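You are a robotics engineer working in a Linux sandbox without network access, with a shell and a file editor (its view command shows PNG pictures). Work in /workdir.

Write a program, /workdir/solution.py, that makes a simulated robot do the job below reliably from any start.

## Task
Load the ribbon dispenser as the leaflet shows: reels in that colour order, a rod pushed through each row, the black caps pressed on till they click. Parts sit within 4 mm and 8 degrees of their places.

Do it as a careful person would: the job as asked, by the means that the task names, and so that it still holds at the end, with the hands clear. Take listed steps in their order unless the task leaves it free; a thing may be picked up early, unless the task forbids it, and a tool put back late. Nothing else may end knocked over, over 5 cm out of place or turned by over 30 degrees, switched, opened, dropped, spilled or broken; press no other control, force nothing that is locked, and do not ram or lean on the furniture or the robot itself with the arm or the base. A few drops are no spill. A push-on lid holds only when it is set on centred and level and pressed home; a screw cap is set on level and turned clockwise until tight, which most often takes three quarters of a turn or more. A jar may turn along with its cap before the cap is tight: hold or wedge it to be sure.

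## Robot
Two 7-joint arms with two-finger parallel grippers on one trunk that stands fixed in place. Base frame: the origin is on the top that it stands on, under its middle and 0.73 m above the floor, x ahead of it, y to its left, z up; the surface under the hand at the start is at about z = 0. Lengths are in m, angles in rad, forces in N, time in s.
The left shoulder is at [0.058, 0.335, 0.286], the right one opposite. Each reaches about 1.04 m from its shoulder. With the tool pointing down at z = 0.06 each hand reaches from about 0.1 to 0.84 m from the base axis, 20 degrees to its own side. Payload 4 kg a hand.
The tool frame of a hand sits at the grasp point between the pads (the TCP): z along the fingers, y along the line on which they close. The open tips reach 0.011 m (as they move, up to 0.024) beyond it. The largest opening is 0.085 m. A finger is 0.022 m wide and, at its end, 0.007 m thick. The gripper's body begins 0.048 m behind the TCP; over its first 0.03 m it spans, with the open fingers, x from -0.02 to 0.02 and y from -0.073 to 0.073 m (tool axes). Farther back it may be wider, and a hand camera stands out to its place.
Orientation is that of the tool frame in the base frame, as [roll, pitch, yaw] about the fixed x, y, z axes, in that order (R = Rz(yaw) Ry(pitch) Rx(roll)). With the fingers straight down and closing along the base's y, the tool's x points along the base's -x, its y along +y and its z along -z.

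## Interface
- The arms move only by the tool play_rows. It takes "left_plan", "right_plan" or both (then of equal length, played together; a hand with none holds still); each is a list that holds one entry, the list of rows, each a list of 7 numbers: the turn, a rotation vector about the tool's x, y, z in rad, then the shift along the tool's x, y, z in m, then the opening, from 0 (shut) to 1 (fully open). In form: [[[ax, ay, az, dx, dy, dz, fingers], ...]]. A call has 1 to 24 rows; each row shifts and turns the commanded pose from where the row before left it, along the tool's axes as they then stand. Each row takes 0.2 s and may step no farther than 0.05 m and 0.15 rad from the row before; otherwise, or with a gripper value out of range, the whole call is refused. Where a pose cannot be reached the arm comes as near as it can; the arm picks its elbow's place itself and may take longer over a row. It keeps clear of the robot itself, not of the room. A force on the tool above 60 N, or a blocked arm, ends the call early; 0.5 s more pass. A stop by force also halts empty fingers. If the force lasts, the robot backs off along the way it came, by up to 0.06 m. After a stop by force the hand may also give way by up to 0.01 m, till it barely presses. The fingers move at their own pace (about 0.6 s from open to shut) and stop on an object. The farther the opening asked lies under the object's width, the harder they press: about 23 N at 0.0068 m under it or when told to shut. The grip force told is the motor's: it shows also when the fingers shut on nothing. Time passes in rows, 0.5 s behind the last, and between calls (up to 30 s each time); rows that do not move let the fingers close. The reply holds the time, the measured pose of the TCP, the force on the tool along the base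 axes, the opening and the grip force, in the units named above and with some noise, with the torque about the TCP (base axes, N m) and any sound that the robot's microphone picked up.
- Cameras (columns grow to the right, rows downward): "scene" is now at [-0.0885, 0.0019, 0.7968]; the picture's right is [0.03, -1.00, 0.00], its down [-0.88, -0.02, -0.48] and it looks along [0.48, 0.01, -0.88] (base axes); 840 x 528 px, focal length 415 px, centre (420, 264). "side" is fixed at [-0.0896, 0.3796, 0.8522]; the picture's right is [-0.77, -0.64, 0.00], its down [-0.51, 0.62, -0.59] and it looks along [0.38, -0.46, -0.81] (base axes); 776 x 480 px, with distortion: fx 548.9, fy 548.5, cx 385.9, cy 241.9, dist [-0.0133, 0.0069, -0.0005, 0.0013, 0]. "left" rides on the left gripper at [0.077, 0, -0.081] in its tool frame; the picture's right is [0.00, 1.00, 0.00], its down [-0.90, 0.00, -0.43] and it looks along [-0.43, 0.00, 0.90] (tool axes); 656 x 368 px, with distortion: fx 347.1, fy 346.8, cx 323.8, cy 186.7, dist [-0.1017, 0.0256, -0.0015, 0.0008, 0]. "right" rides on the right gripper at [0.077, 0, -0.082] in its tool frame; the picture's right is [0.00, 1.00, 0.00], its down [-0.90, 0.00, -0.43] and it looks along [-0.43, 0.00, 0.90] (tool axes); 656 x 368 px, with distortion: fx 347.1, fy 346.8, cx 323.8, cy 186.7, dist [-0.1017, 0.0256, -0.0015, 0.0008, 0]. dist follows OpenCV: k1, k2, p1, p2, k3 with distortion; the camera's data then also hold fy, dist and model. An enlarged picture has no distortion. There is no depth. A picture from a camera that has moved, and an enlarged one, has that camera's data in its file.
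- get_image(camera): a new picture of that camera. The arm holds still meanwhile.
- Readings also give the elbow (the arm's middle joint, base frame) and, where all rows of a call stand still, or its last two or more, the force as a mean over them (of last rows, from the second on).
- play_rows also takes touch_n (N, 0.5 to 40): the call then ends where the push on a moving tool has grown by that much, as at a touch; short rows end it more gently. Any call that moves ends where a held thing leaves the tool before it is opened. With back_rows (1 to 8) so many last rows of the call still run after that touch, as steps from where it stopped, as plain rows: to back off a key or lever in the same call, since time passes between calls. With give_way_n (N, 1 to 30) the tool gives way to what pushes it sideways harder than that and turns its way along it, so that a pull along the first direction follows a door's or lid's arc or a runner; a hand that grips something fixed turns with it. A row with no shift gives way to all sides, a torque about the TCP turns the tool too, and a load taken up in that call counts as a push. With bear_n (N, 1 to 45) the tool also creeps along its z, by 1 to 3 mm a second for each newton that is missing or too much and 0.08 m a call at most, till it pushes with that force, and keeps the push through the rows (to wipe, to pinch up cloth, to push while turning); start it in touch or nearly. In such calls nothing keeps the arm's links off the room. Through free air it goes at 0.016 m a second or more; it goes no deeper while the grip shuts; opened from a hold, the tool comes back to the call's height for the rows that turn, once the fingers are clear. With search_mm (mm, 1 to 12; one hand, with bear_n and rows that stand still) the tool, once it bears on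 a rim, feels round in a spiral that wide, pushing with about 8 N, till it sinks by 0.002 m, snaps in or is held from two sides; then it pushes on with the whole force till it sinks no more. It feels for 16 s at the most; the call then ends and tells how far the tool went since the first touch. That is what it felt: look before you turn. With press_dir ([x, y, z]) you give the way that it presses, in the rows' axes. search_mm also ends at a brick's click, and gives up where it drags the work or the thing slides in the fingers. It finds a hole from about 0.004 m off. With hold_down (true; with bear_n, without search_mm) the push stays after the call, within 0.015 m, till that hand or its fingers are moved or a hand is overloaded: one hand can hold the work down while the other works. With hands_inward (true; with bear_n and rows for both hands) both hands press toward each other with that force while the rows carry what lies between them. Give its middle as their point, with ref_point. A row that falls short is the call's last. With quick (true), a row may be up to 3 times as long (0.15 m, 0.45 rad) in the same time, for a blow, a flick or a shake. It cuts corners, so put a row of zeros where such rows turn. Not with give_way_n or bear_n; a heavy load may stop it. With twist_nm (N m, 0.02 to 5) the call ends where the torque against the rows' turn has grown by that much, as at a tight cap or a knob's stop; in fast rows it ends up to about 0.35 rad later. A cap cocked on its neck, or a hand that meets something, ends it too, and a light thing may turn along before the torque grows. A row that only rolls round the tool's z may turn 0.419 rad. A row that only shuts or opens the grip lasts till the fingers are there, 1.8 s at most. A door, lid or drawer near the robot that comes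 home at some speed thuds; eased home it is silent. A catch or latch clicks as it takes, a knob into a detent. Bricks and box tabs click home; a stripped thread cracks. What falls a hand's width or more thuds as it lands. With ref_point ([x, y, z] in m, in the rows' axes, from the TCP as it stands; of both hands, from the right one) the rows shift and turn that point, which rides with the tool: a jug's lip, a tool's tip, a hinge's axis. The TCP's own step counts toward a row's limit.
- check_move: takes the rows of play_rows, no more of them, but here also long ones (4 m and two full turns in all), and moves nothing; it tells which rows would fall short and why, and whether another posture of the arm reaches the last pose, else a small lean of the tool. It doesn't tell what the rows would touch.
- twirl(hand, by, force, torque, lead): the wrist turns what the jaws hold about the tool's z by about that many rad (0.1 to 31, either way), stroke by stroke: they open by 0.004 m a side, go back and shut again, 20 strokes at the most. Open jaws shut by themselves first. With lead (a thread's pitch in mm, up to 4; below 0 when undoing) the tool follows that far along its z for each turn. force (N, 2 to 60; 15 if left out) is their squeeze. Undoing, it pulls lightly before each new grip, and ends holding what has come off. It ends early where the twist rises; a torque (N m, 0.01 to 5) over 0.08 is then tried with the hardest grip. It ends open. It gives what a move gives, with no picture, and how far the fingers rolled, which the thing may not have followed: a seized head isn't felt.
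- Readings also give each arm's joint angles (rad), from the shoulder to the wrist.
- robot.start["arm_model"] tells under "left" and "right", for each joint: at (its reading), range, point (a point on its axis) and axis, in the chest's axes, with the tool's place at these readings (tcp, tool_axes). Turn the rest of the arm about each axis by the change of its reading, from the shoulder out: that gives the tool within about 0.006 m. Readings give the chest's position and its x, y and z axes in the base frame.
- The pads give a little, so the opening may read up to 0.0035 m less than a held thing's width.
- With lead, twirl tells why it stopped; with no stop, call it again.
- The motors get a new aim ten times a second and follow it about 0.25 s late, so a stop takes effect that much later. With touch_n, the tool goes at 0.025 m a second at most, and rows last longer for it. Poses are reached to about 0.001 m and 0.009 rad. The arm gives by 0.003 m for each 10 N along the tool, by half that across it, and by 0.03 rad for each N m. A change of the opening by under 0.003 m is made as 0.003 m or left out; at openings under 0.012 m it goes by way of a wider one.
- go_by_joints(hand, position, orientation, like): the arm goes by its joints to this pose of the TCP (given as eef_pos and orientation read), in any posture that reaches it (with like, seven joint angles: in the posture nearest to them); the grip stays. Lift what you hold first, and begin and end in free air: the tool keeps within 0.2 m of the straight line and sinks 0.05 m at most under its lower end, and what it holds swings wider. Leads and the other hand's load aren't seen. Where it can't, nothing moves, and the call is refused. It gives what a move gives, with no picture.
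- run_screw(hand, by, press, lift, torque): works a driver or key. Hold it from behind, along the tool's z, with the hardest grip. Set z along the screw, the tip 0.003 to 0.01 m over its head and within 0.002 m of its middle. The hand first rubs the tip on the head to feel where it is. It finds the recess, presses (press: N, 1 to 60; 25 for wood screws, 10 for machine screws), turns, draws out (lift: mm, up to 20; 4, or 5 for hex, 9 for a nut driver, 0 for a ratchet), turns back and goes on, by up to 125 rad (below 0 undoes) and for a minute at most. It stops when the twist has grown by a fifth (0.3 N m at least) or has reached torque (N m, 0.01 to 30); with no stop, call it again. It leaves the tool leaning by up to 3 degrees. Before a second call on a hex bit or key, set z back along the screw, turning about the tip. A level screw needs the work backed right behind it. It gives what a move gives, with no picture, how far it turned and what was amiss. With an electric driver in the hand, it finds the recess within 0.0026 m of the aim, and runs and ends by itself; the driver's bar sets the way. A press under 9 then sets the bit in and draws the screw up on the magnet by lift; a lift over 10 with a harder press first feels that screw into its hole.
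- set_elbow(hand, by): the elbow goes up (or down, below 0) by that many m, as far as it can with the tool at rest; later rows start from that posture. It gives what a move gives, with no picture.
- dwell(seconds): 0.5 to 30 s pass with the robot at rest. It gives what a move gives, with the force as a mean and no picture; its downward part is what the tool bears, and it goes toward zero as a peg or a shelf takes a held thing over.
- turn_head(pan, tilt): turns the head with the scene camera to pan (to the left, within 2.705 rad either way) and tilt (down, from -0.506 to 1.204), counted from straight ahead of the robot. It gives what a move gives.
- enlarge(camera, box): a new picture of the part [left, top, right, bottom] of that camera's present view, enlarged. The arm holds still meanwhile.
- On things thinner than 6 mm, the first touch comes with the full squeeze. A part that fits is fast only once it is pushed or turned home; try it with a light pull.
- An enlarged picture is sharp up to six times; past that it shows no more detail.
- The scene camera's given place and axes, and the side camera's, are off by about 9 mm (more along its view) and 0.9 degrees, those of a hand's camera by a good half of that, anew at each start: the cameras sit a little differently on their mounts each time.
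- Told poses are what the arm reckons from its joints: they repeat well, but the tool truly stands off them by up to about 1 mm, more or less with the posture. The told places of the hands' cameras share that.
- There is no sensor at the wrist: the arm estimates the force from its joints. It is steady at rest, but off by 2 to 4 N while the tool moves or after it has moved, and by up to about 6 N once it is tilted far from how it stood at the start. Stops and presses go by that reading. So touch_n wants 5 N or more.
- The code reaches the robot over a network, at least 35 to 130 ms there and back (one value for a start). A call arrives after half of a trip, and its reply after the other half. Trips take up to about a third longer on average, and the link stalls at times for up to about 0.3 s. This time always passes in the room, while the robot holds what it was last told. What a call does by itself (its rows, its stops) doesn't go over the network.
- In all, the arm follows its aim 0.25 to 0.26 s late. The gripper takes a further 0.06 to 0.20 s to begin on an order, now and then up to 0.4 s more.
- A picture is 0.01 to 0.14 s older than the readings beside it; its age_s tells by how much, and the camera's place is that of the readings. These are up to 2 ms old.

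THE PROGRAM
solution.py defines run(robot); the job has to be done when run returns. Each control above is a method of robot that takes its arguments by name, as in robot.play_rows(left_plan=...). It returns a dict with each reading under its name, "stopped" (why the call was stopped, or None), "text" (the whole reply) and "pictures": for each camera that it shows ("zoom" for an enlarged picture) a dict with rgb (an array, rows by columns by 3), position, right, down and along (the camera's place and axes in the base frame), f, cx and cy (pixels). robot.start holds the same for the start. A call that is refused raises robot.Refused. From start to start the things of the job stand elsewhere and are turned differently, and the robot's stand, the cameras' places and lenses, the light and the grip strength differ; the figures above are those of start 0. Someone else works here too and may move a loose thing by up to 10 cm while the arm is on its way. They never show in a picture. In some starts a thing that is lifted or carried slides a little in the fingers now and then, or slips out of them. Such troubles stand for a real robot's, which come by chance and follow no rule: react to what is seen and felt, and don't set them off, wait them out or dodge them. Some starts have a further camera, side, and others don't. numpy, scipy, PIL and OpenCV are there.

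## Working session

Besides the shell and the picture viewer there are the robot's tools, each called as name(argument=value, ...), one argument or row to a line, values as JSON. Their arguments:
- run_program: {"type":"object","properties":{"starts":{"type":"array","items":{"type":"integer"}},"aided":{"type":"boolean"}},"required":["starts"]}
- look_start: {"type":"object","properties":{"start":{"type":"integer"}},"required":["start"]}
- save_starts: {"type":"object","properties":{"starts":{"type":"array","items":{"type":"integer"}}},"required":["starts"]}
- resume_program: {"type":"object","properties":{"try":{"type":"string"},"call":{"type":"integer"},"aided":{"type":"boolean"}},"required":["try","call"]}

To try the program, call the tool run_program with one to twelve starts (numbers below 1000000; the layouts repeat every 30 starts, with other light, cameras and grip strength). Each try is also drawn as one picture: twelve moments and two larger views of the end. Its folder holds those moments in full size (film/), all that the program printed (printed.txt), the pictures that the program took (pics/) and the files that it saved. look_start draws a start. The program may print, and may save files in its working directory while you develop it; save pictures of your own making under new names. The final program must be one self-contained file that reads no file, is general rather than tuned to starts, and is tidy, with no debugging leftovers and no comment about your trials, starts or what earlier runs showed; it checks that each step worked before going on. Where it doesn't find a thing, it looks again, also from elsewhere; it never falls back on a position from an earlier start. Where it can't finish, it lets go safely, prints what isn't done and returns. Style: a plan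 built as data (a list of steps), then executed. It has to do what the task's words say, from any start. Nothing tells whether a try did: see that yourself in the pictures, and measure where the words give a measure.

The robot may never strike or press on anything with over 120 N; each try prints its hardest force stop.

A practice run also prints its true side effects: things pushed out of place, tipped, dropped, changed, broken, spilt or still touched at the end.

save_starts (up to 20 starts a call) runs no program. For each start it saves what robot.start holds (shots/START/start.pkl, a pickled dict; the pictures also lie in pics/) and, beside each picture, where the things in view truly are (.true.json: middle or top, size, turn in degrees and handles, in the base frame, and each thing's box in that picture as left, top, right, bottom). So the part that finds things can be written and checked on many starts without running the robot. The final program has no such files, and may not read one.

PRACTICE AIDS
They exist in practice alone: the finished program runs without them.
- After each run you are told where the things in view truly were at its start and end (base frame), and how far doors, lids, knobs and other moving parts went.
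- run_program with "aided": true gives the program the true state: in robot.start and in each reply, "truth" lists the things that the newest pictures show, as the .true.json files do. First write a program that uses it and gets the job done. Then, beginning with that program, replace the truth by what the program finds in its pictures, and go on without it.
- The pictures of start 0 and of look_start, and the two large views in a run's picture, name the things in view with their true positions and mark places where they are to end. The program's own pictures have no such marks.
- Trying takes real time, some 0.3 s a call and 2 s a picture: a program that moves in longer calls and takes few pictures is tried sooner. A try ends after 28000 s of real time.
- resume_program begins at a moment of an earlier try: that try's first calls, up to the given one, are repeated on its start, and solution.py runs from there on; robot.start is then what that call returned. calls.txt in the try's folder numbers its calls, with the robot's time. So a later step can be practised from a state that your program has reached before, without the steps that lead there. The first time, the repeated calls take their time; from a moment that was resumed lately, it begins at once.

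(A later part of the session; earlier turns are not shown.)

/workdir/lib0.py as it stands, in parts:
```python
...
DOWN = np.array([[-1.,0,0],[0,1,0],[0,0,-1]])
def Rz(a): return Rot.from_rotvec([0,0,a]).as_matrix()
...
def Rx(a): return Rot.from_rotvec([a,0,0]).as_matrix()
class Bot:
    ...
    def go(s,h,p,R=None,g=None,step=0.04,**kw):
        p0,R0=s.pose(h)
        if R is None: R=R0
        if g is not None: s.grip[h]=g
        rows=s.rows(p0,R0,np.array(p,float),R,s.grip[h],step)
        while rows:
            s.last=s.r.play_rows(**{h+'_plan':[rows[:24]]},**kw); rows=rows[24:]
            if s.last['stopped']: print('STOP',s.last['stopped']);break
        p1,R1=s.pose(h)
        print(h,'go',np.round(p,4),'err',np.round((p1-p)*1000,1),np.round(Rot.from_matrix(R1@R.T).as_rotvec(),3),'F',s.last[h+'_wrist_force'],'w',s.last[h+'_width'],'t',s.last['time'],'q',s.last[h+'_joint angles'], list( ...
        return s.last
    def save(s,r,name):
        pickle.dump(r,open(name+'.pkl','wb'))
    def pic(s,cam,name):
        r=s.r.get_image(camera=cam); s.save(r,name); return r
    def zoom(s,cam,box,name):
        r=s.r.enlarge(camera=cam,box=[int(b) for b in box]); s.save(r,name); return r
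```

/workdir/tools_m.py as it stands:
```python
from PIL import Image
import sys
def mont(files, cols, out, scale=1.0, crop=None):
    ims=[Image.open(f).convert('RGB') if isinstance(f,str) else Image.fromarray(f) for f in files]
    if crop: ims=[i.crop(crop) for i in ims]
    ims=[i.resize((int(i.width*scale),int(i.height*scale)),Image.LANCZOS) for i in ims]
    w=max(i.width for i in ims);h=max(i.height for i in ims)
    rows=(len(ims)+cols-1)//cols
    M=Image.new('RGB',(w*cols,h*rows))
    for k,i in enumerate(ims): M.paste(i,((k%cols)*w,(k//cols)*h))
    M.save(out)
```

View /workdir/v/a.png

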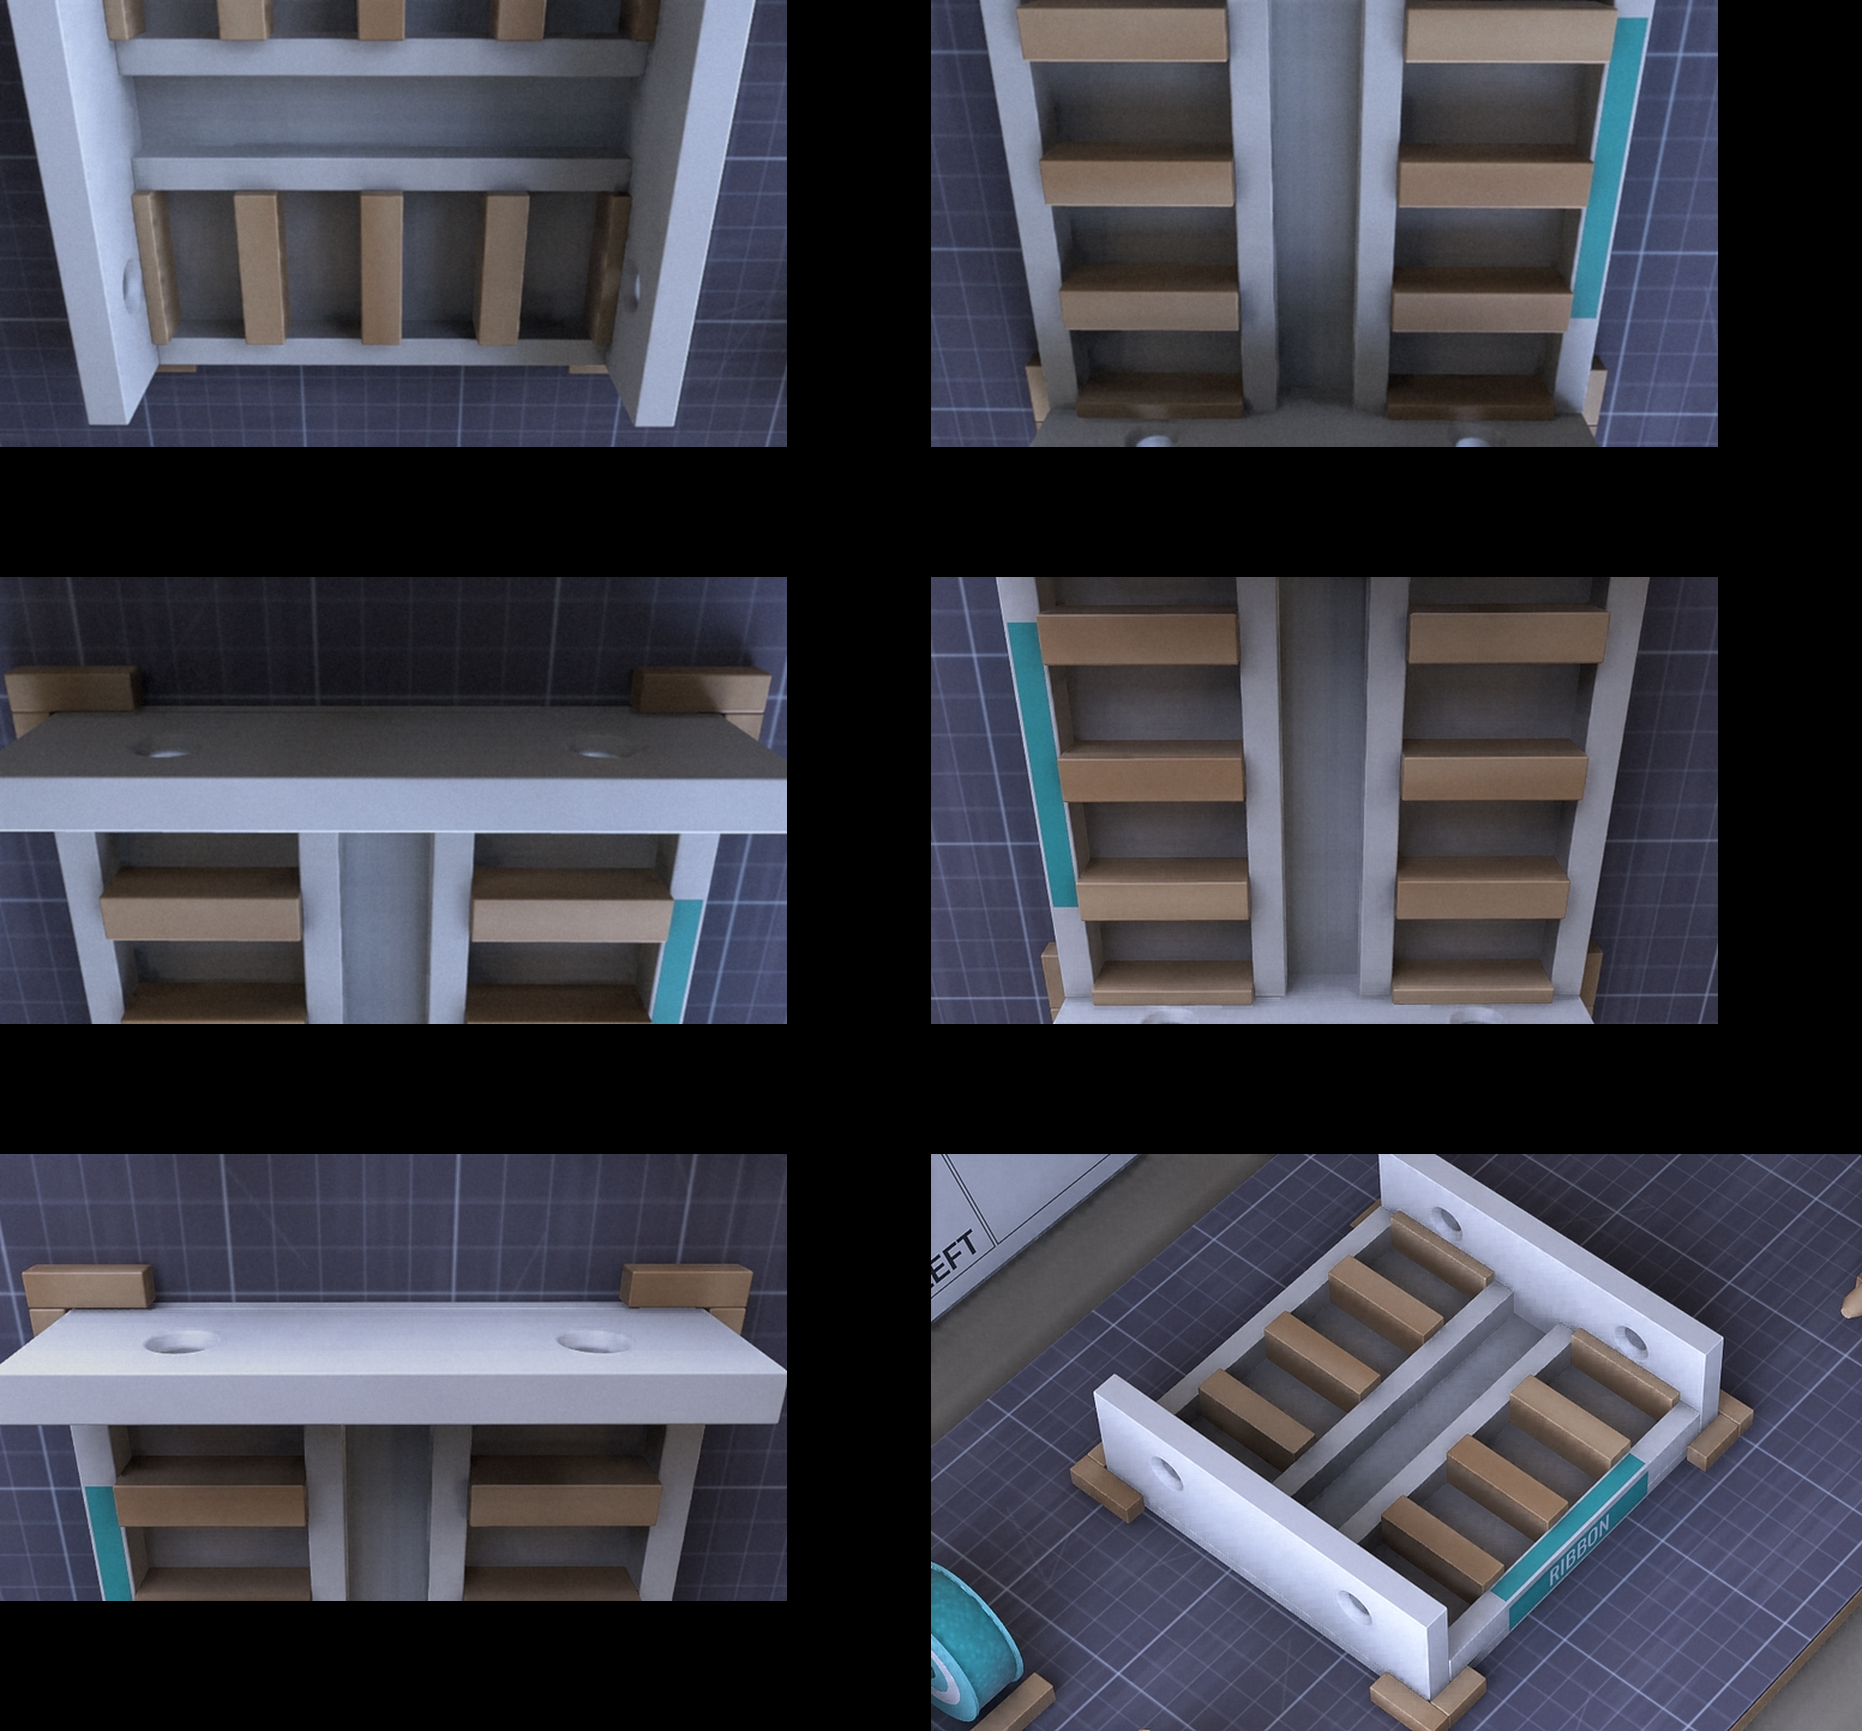

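View /workdir/v/b.png

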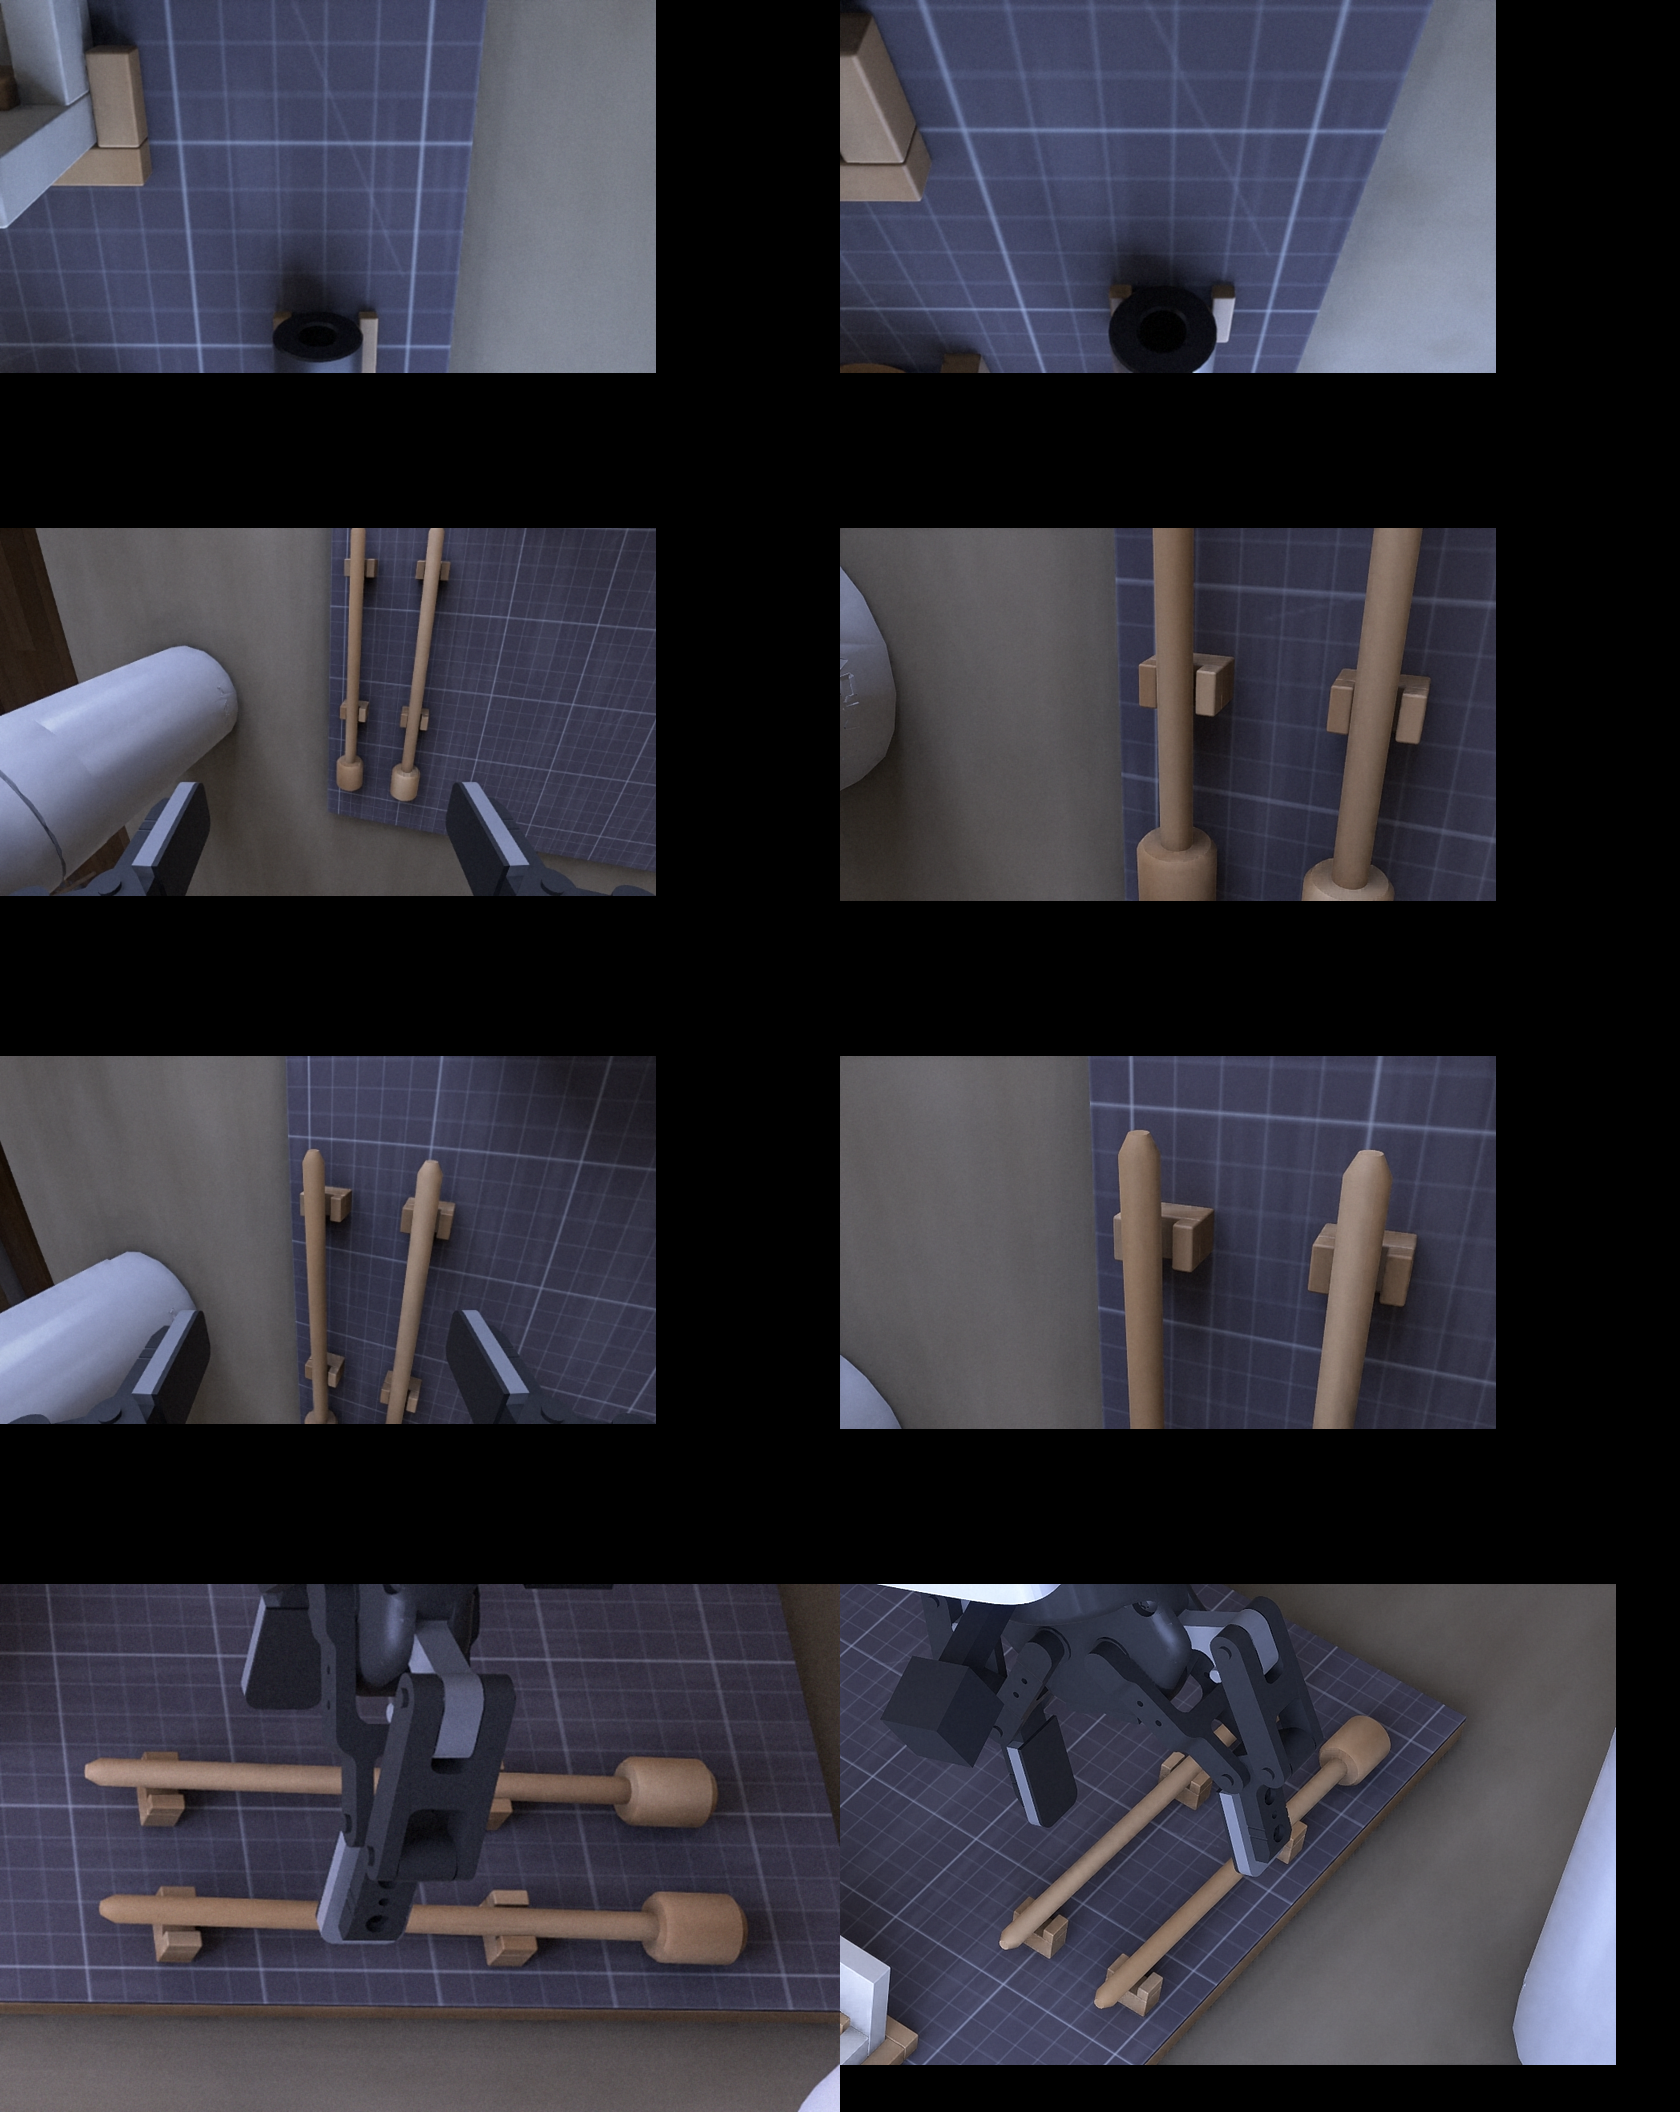

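```bash
cd /workdir; cat > fit0.py <<'E'
import numpy as np, cv2, json, glob
from scipy.spatial.transform import Rotation as Rot
from scipy.optimize import least_squares
from scipy.ndimage import map_coordinates, gaussian_filter
from PIL import Image
def load(f):
    d=json.load(open(f+'.json')); d['rgb']=np.array(Image.open(f+'.png').convert('RGB')); return d
class View:
    def __init__(s,d):
        s.rgb=d['rgb']; s.p=np.array(d['position'],float)
        R=np.array([d['right'],d['down'],d['along']],float).T
        u,_,vt=np.linalg.svd(R); s.R=u@vt
        s.fx=d['f']; s.fy=d.get('fy',d['f']); s.cx=d['cx']; s.cy=d['cy']; s.k=np.array(d.get('dist',[0]*5),float)
        s.img=gaussian_filter(s.rgb.astype(float),(0.8,0.8,0))
    def pose(s,e):
        return s.p+s.R@e[:3], s.R@Rot.from_rotvec(e[3:6]).as_matrix()
    def proj(s,P,e):
        p,R=s.pose(e); c=(P-p)@R
        x=c[:,0]/c[:,2]; y=c[:,1]/c[:,2]; r2=x*x+y*y; k=s.k
        g=1+k[0]*r2+k[1]*r2*r2
        xd=x*g+2*k[2]*x*y+k[3]*(r2+2*x*x); yd=y*g+k[2]*(r2+2*y*y)+2*k[3]*x*y
        o=e[6:9] if len(e)>6 else (0,0,0)
        return np.c_[s.fx*(1+o[2])*xd+s.cx+o[0],s.fy*(1+o[2])*yd+s.cy+o[1]]
def boxes(g):
    B=[]
    for s in(1,-1):
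        B.append((-.07,.07,s*g['wi'],s*.073,.012,.06))
        B.append((s*g['r0'],s*g['r1'],-g['wi'],g['wi'],.012,g['rz']))
        B.append((s*g['r2'],s*g['r3'],-g['wi'],g['wi'],.012,g['rz']))
        for k in(-1,0,1): B.append((s*g['d0'],s*g['d1'],k*g['pitch']-g['dw'],k*g['pitch']+g['dw'],.012,g['dz']))
        for k in(-1,1): B.append((s*g['d0'],s*g['d1'],k*(2*g['pitch']-g['dw']),k*g['wi'],.012,g['dz']))
    return np.array([[min(b[0],b[1]),min(b[2],b[3]),min(b[4],b[5]),max(b[0],b[1]),max(b[2],b[3]),max(b[4],b[5])] for b in B])
def edges(g):
    P=[];T=[]
    for b in boxes(g):
        for ax in(0,1):
            for side in(0,3):
                L=b[ax+3]-b[ax]
                n={True:14,False:5}[L>0.08] if L>0.02 else (2 if L>0.007 else 0)
                for t in (np.arange(n)+1)/(n+1):
                    p=np.zeros(3);p[ax]=b[ax]+t*L;p[1-ax]=b[1-ax+side];p[2]=b[5]
                    P.append(p);T.append(np.eye(3)[ax])
    for sx in(1,-1):
        for y in(-.073,-g['wi'],g['wi'],.073):
            for a in np.arange(12)*np.pi/6:
                P.append([sx*g['hx']+g['hr']*np.cos(a),y,g['hz']+g['hr']*np.sin(a)]);T.append([-np.sin(a),0,np.cos(a)])
    return np.array(P),np.array(T)
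def visible(P,c,B):
    d=c-P; o=P+d/np.linalg.norm(d,axis=1)[:,None]*0.0008
    with np.errstate(divide='ignore',invalid='ignore'):
        t0=(B[None,:,:3]+1e-4-o[:,None])/d[:,None]; t1=(B[None,:,3:]-1e-4-o[:,None])/d[:,None]
    lo=np.minimum(t0,t1).max(2); hi=np.maximum(t0,t1).min(2)
    return ~((hi>np.maximum(lo,0))&(lo<1)).any(1)
def search(v,uv,n,w):
    ts=np.arange(-w-1,w+1.01,0.5); tg=np.c_[-n[:,1],n[:,0]]
    prof=0
    for o in(-2,-1,0,1,2):
        q=uv[:,None]+ts[None,:,None]*n[:,None]+o*tg[:,None]
        prof=prof+np.stack([map_coordinates(v.img[...,c],[q[...,1],q[...,0]],order=1,mode='nearest') for c in range(3)],-1)/5
    g=np.linalg.norm(prof[:,2:]-prof[:,:-2],axis=2); tt=ts[1:-1]
    i=np.clip(np.argmax(g*np.exp(-.5*(tt/w)**2),1),1,len(tt)-2); r=np.arange(len(uv))
    a,b,c=g[r,i-1],g[r,i],g[r,i+1]
    ok=(b>=a-1e-9)&(b>=c-1e-9)&(b>4)
    return tt[i]+0.5*np.clip(0.5*(a-c)/np.minimum(a-2*b+c,-1e-6),-1,1),ok
E
cat > t1.py <<'E'
from fit0 import *
from tools_m import mont
p='runs/005_start0/pics/'
names=['025_left','026_zoom','029_left','031_left','033_left','034_zoom','037_left','038_zoom','040_left','042_left','057_right','060_right','061_zoom','063_right','064_zoom','066_right']
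V=[View(load(p+n)) for n in names]; H=[0 if int(n[:3])<55 else 1 for n in names]
g=dict(wi=.063,r0=.010,r1=.018,r2=.057,r3=.065,rz=.028,d0=.018,d1=.057,pitch=.032,dw=.005,dz=.031,hx=.037,hz=.04,hr=.007)
keys=list(g)
x=np.r_[np.zeros(18),[.335,-.07,0,0]*2,[g[k] for k in keys]]
x0=x.copy()
def world(x,h):
    g=dict(zip(keys,x[26:])); P,T=edges(g); d=x[18+4*h:22+4*h]; R=Rot.from_rotvec([0,0,d[3]]).as_matrix()
    return P@R.T+d[:3],T@R.T,P,R,d[:3],g
for it,w in enumerate([14,10,8,6,4,3,2,2,2]):
    obs=[]
    for v,h in zip(V,H):
        W,T,P,R,o,g=world(x,h); e=x[9*h:9*h+9]
        uv=v.proj(W,e); t=v.proj(W+T*1e-4,e)-uv; t/=np.linalg.norm(t,axis=1)[:,None]; n=np.c_[-t[:,1],t[:,0]]
        vis=visible(P,(v.pose(e)[0]-o)@R,boxes(g))&(uv[:,0]>5)&(uv[:,0]<650)&(uv[:,1]>5)&(uv[:,1]<363)
        if v.fx<400: vis&=~((uv[:,1]>245)&(abs(uv[:,0]-324)>110))
        d,ok=search(v,uv,n,w*v.fx/347); i=np.where(vis&ok)[0]
        obs.append((i,uv[i]+d[i,None]*n[i],n[i]))
    def res(x):
        r=[];Ws=[world(x,h)[0] for h in(0,1)]
        for v,h,(i,q,n) in zip(V,H,obs): r.append(((v.proj(Ws[h][i],x[9*h:9*h+9])-q)*n).sum(1))
        sg=np.r_[([.005]*3+[.01]*3+([.001,.001,1e-5] if it<5 else [1,1,.01]))*2,[.003,.003,.003,.01]*2,[.00002 if it<2 else .002]*len(keys)]
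        return np.concatenate(r+[(x-x0)/sg*.3])
    s=least_squares(res,x,loss='soft_l1' if it<4 else 'cauchy',f_scale=max(.4,w/5),x_scale='jac',max_nfev=10); x=s.x
    print(w,np.median(abs(s.fun)),len(s.fun))
np.set_printoptions(precision=4,suppress=True,linewidth=200)
print(x[:9],x[9:18],x[18:22],x[22:26],sep='\n'); print({k:round(v*1000,2) for k,v in zip(keys,x[26:].tolist())})
out=[]
for v,h,(i,q,n) in zip(V,H,obs):
    uv=v.proj(world(x,h)[0][i],x[9*h:9*h+9]); im=v.rgb.copy(); r=((uv-q)*n).sum(1); print(np.median(abs(r)).round(2),end=' ')
    for a in uv: cv2.circle(im,(int(a[0]*16),int(a[1]*16)),20,(255,0,0),-1,cv2.LINE_AA,4)
    out.append(im)
mont([out[i] for i in(1,2,7,14)],2,'v/a.png',1.3)
np.save('cal0.npy',x)
E
time python3 t1.py
```

```text
Traceback (most recent call last):
  File "/workdir/t1.py", line 27, in <module>
    s=least_squares(res,x,loss='soft_l1' if it<4 else 'cauchy',f_scale=max(.4,w/5),x_scale='jac',max_nfev=10); x=s.x
  File "/workdir/t1.py", line 24, in res
    for v,h,(i,q,n) in zip(V,H,obs): r.append(((v.proj(Ws[h][i],x[9*h:9*h+9])-q)*n).sum(1))
                                                       ~~~~~^^^
IndexError: index 404 is out of bounds for axis 0 with size 404

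real	0m1.353s
user	0m1.388s
sys	0m0.204s
```

View /workdir/v/a.png

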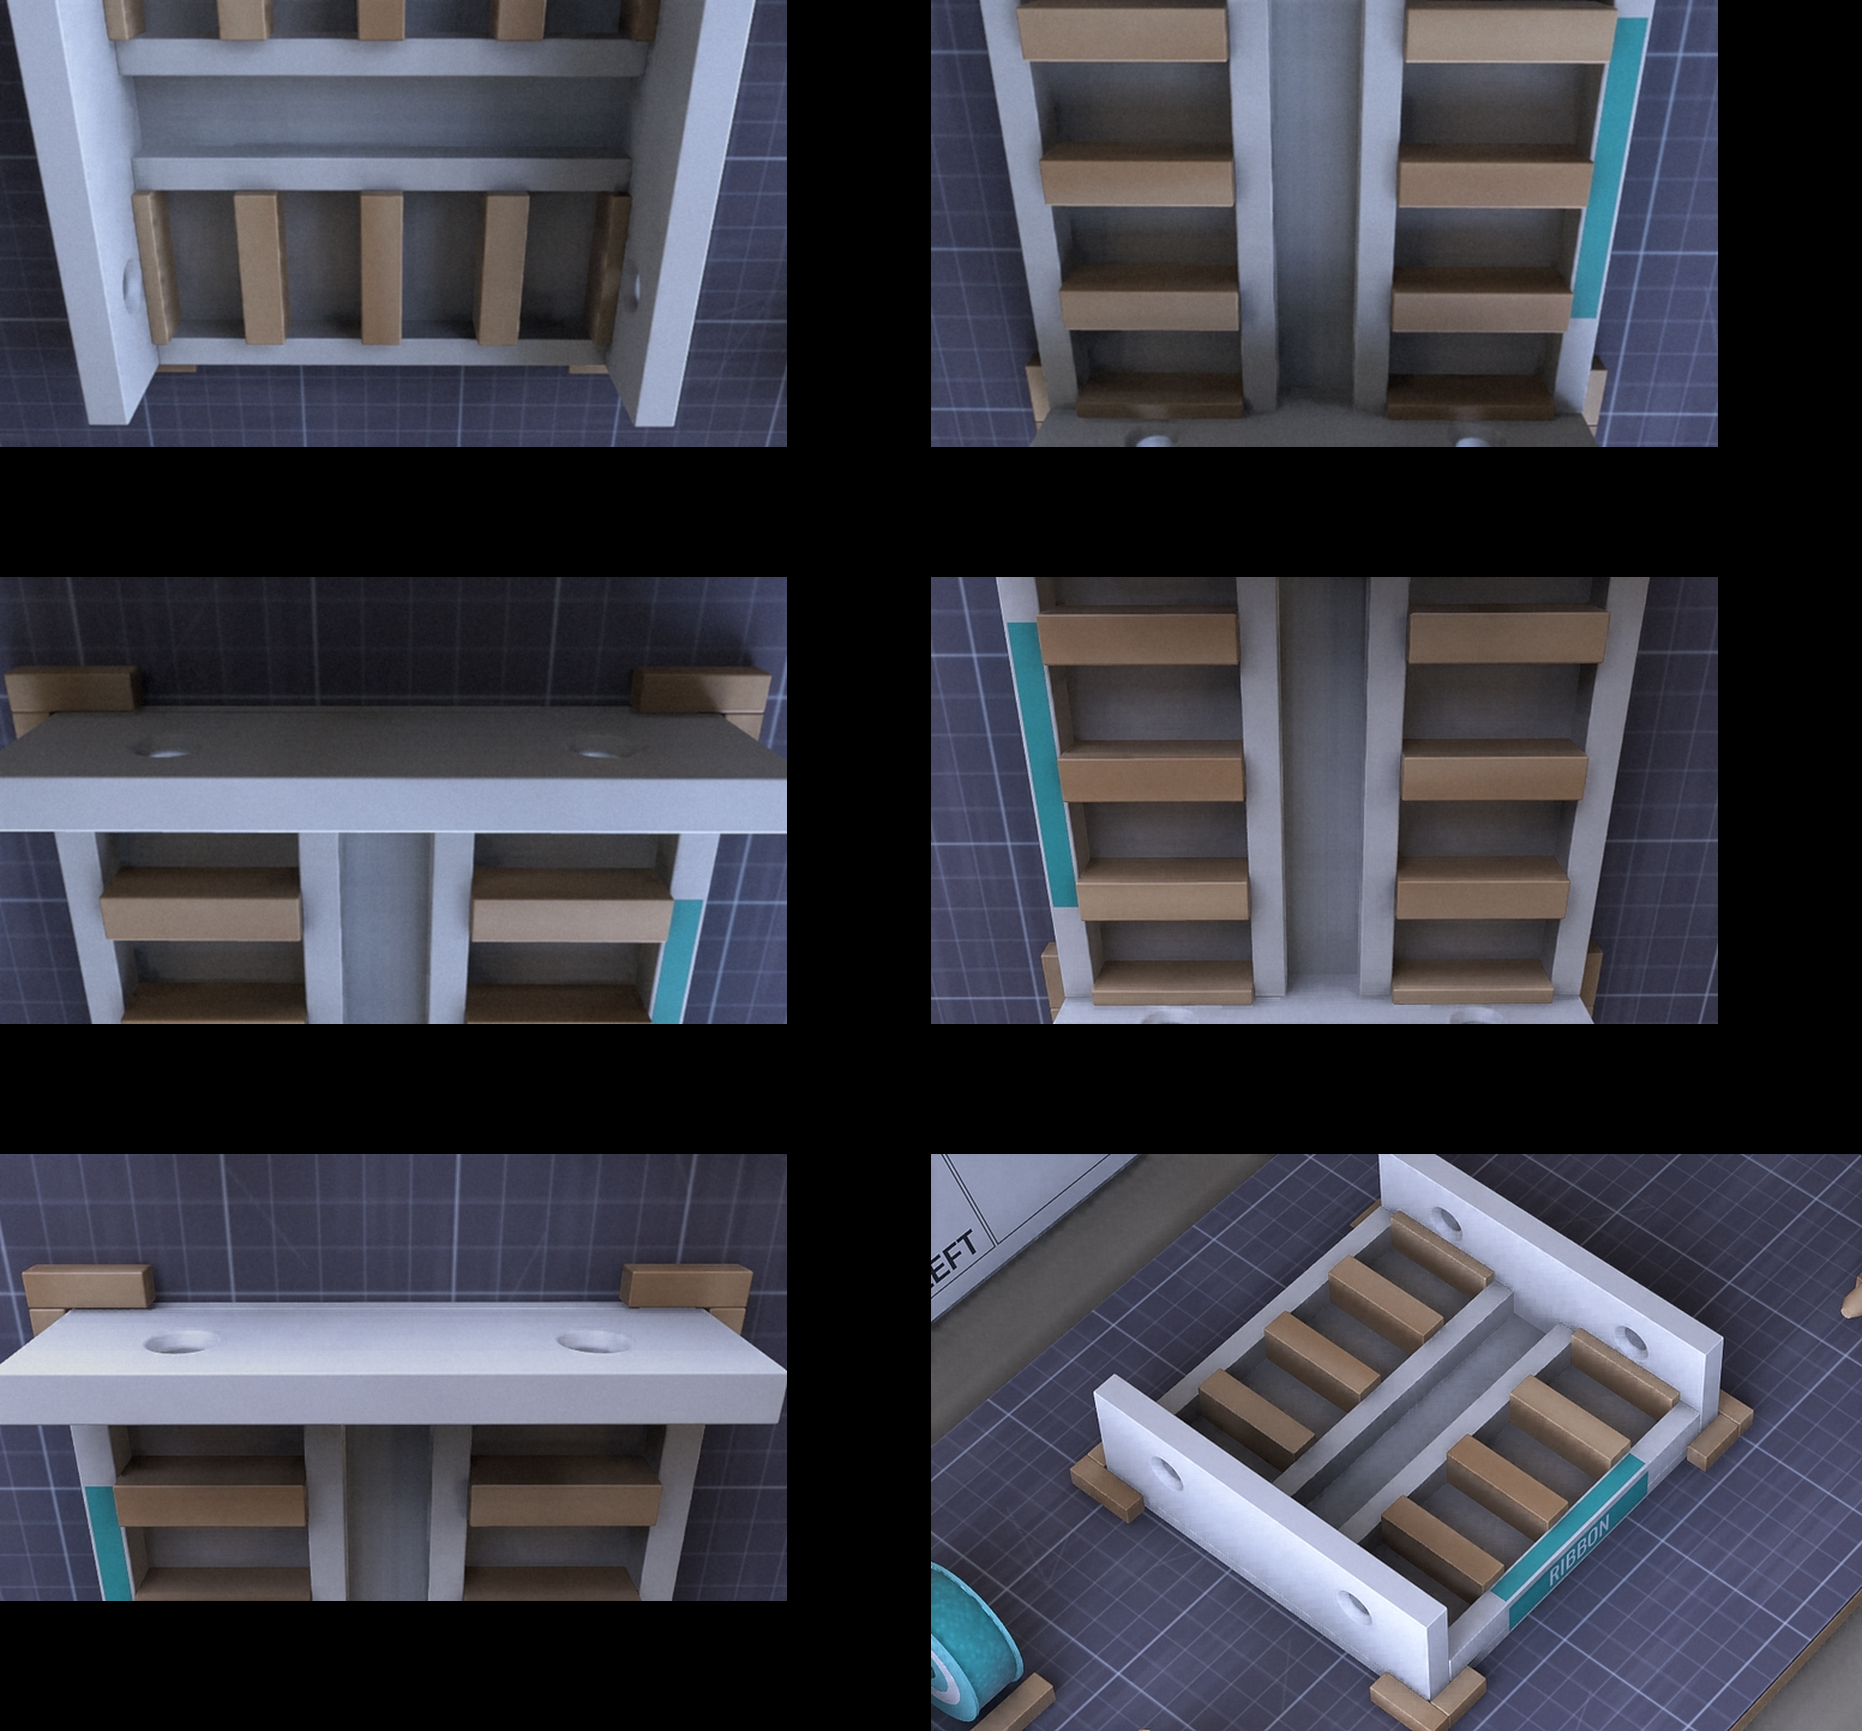

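```bash
cd /workdir; sed -i 's/(2 if L>0.007 else 0)/(2 if L>0.0057 else 0)/' fit0.py; time python3 t1.py
```

```text
Traceback (most recent call last):
  File "/workdir/t1.py", line 27, in <module>
    s=least_squares(res,x,loss='soft_l1' if it<4 else 'cauchy',f_scale=max(.4,w/5),x_scale='jac',max_nfev=10); x=s.x
  File "/workdir/t1.py", line 24, in res
    for v,h,(i,q,n) in zip(V,H,obs): r.append(((v.proj(Ws[h][i],x[9*h:9*h+9])-q)*n).sum(1))
                                                       ~~~~~^^^
IndexError: index 404 is out of bounds for axis 0 with size 404

real	0m1.157s
user	0m1.325s
sys	0m0.136s
```

```bash
cd /workdir; python3 - <<'E'
s=open('fit0.py').read()
s=s.replace("    for b in boxes(g):\n        for ax","    for j,b in enumerate(boxes(g)):\n        for ax")
s=s.replace("n={True:14,False:5}[L>0.08] if L>0.02 else (2 if L>0.0057 else 0)","n=[(14,2),(0,14),(0,14),(5,2),(5,2),(5,2),(5,0),(5,0)][j%8][ax]")
open('fit0.py','w').write(s)
E
time python3 t1.py
```

```text
14 1.2041126236319228 3673
10 0.5274874827692198 3449
8 0.42867060325536965 3481
6 0.3556954891623168 3479
4 0.3186448021040405 3403
3 0.2789572646532675 3297
2 0.23217302497983405 2936
2 0.23363477923268894 2948
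2 0.2285871664297595 2950
[ 0.0016  0.0247 -0.0481 -0.0116 -0.0067  0.     -0.5426 -0.4492 -0.0034]
[-0.0019 -0.0238  0.0417 -0.0055  0.0039 -0.0031 -0.8492 -0.6594 -0.0009]
[ 0.3345 -0.069   0.0596 -0.0047]
[ 0.3349 -0.0689 -0.0505  0.0047]
{'wi': 63.33, 'r0': 10.15, 'r1': 18.68, 'r2': 62.07, 'r3': 70.61, 'rz': 28.47, 'd0': 18.72, 'd1': 61.55, 'pitch': 31.83, 'dw': 5.35, 'dz': 33.51, 'hx': 38.48, 'hz': 45.0, 'hr': 3.85}
0.18 0.23 0.41 0.23 0.22 0.37 0.21 0.24 0.23 0.2 0.13 0.23 0.24 0.24 0.25 0.21 
real	0m13.427s
user	0m19.202s
sys	0m0.123s
```

```bash
cd /workdir; python3 - <<'E'
s=open('t1.py').read()
s=s.replace("r2=.057,r3=.065","r2=.062,r3=.070").replace("d1=.057","d1=.0615").replace("dz=.031,hx=.037,hz=.04,hr=.007","dz=.0335,hx=.040,hz=.043,hr=.007").replace("d0=.018,","d0=.0185,")
s=s.replace("[.003,.003,.003,.01]*2","[.003,.003,.00001,.01]*2")
s=s.replace("    s=least_squares(res,x,loss='soft_l1' if it<4 else 'cauchy',f_scale=max(.4,w/5),x_scale='jac',max_nfev=10); x=s.x\n    print(w,np.median(abs(s.fun)),len(s.fun))",
"""    r=res(x); J=np.array([(res(x+1e-6*e)-r)/1e-6 for e in np.eye(len(x))]).T; dx=0*x
    for k in range(8):
        rr=r+J@dx; W=1/(1+(rr/max(.4,w/5))**2); W[-len(x):]=1
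        dx=-np.linalg.solve(J.T@(J*W[:,None]),J.T@(W*r))
    x=x+dx; print(w,np.median(abs(res(x))),len(r))""")
open('t1.py','w').write(s)
E
time python3 t1.py
```

```text
14 0.5463947121332712 3733
10 0.4164427214731152 3563
8 0.3867777529564118 3599
6 0.3726413042599557 3582
4 0.3457642675819922 3438
3 0.287651786541675 3265
2 0.24359608922773524 2919
2 0.23381313105537394 2893
2 0.23670332093150978 2903
[ 0.0017 -0.0011  0.0059 -0.0126 -0.0069  0.0009 -0.4642 -0.6958 -0.0034]
[-0.0019 -0.0017 -0.0038 -0.0048  0.0035 -0.0021 -0.7456 -0.2948 -0.0015]
[ 0.3346 -0.069   0.     -0.0054]
[ 0.335  -0.0689 -0.      0.0036]
{'wi': 63.28, 'r0': 10.16, 'r1': 18.68, 'r2': 62.09, 'r3': 70.64, 'rz': 28.39, 'd0': 18.74, 'd1': 61.5, 'pitch': 31.83, 'dw': 5.34, 'dz': 33.6, 'hx': 39.67, 'hz': 45.29, 'hr': 4.12}
0.17 0.24 0.39 0.36 0.22 0.36 0.24 0.35 0.29 0.28 0.11 0.21 0.23 0.35 0.25 0.22 
real	0m4.271s
user	0m5.291s
sys	0m0.140s
```

View /workdir/v/a.png

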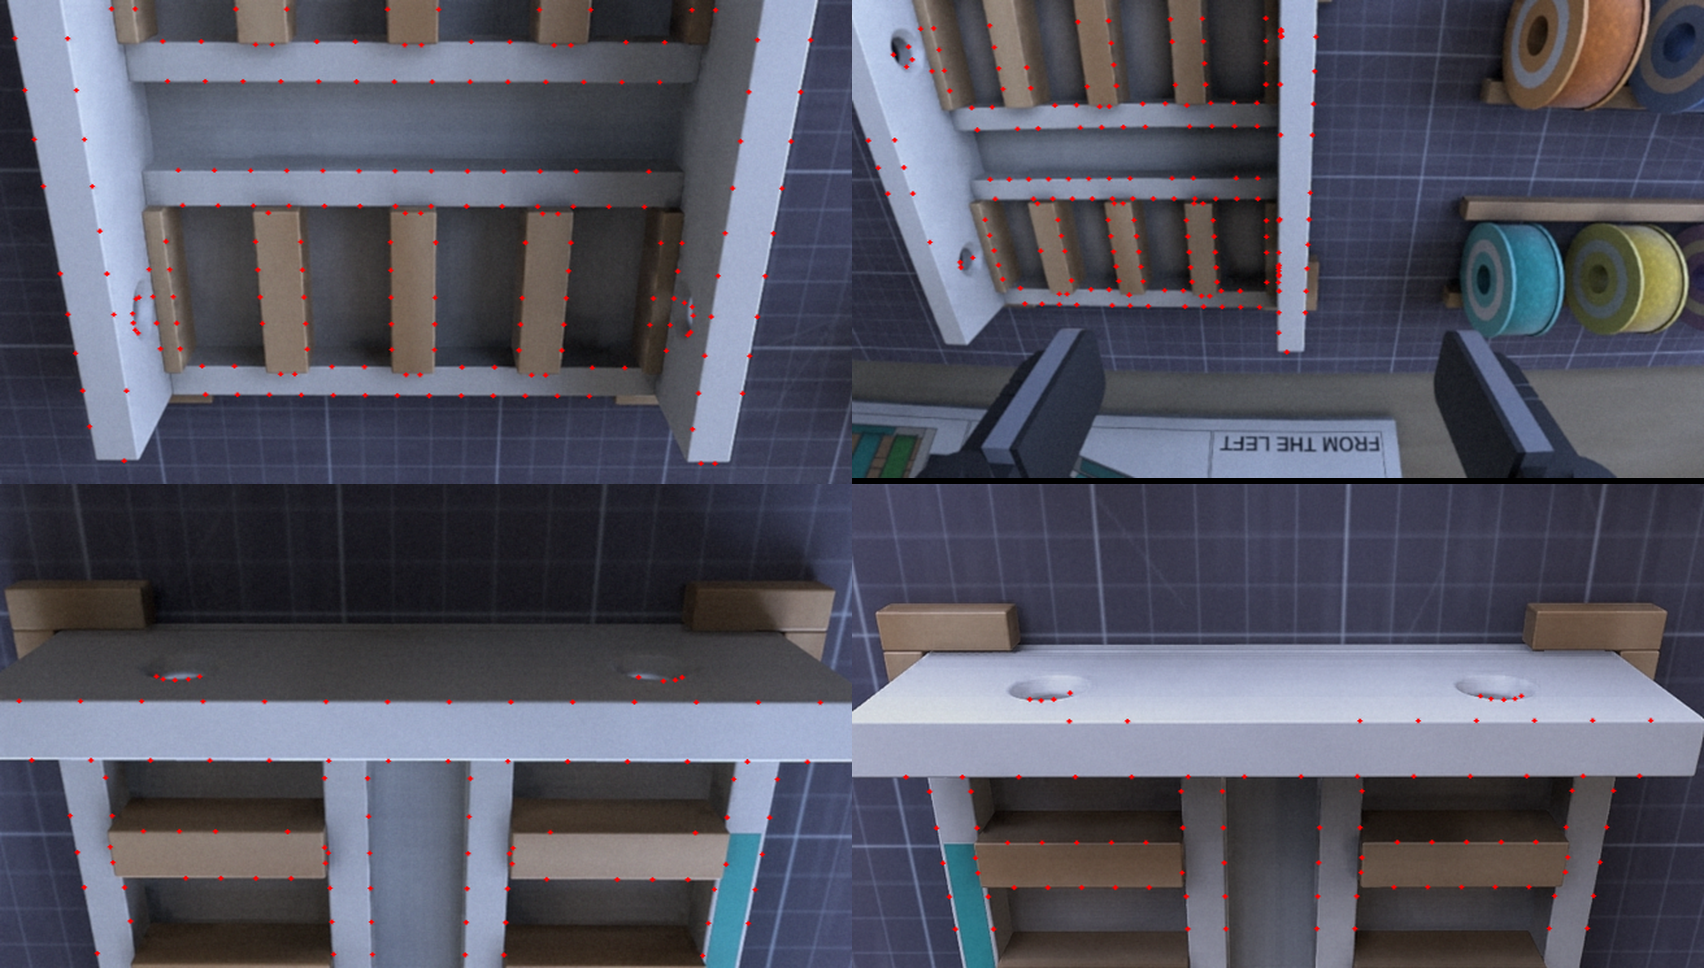

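```bash
cd /workdir; python3 - <<'E'
s=open('lib0.py').read()
s=s.replace("        s.n=0\n","        s.cmd={h:s.pose(h) for h in('left','right')}\n")
s=s.replace("        p0,R0=s.pose(h)\n        if R is None","        p0,R0=s.cmd[h]\n        if R is None")
s=s.replace("        p1,R1=s.pose(h)\n","        p1,R1=s.pose(h)\n        s.cmd[h]=(np.array(p,float),R) if not s.last['stopped'] and np.linalg.norm(p1-p)<0.004 else (p1,R1)\n")
s=s.replace(", list(s.last.get('pictures',{})))",")")
open('lib0.py','w').write(s)
E
cat lib0.py > solution.py; cat >> solution.py <<'E'
def run(robot):
    b=Bot(robot)
    D=np.array([.335,-.07,0])
    A=Rz(np.pi/2)@DOWN; B=Rz(-np.pi/2)@DOWN
    r=b.go('right',[0.36,D[1]-0.3,0.25],DOWN)
    b.go('left',[D[0],D[1]+0.1,0.15],A)
    rng=np.random.default_rng(0)
    for i in range(5):
        p=D+[rng.uniform(-.04,.04),rng.uniform(-.05,.05),0.13]
        print('--'); b.go('left',p,A)
        b.go('left',p-[0,0,.02],A,step=0.01)
        b.go('left',p-[0,0,.024],A,step=0.002)
        b.go('left',p-[0,0,.028],A,step=0.001)
        b.go('left',p-[0,0,.032],A,step=0.004)
        b.go('left',p-[0,0,.040],A,step=0.004,touch_n=6)
    print('small')
    p=b.cmd['left'][0]
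    for k in list(range(12))+list(range(10,-1,-1)): b.go('left',p+[0,k*0.0002,0],A)
    print('small rot')
    for k in list(range(10)): b.go('left',p,Rz(k*0.002)@A)
    b.go('left',[D[0]+0.04,D[1]+0.075,0.09],A); b.pic('left','x'); b.zoom('left',[224,0,424,112],'x')
    b.go('left',[D[0]+0.04,D[1]+0.075-.032,0.09],A); b.zoom('left',[224,0,424,112],'x')
    b.go('left',[D[0]+0.04,D[1]+0.0,0.11],A)
    b.go('left',[D[0]+0.04,D[1]-0.09,0.11],A)
    b.go('left',[D[0]+0.04,D[1]-0.09,0.075],Rx(0.6)@A); b.pic('left','x'); b.zoom('left',[244,100,404,190],'x')
    b.go('left',[D[0],D[1]-0.1,0.08],Rx(0.6)@A); b.pic('left','x')
    b.go('left',[D[0]-0.04,D[1]-0.09,0.075],Rx(0.6)@A); b.pic('left','x'); b.zoom('left',[244,100,404,190],'x')
    b.go('left',[D[0],D[1]-0.09,0.13],A)
    b.go('left',[D[0]-0.043,D[1]+0.16,0.13],A); b.pic('left','x')
    b.go('left',[D[0]-0.043,D[1]+0.16,0.085],A); b.pic('left','x'); b.zoom('left',[164,100,492,284],'x')
    b.go('left',[D[0]-0.043,D[1]+0.237,0.085],A); b.pic('left','x'); b.zoom('left',[164,0,492,184],'x')
    b.go('left',[D[0]-0.113,D[1]+0.16,0.085],A)
    b.go('left',[D[0]-0.113,D[1]+0.135,0.05],Rx(0.5)@A); b.pic('left','x'); b.zoom('left',[244,100,404,230],'x')
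    b.go('left',[D[0]-0.113,D[1]+0.2,0.075],A); b.pic('left','x'); b.zoom('left',[244,0,404,90],'x')
E
```

```text
(no output)
```

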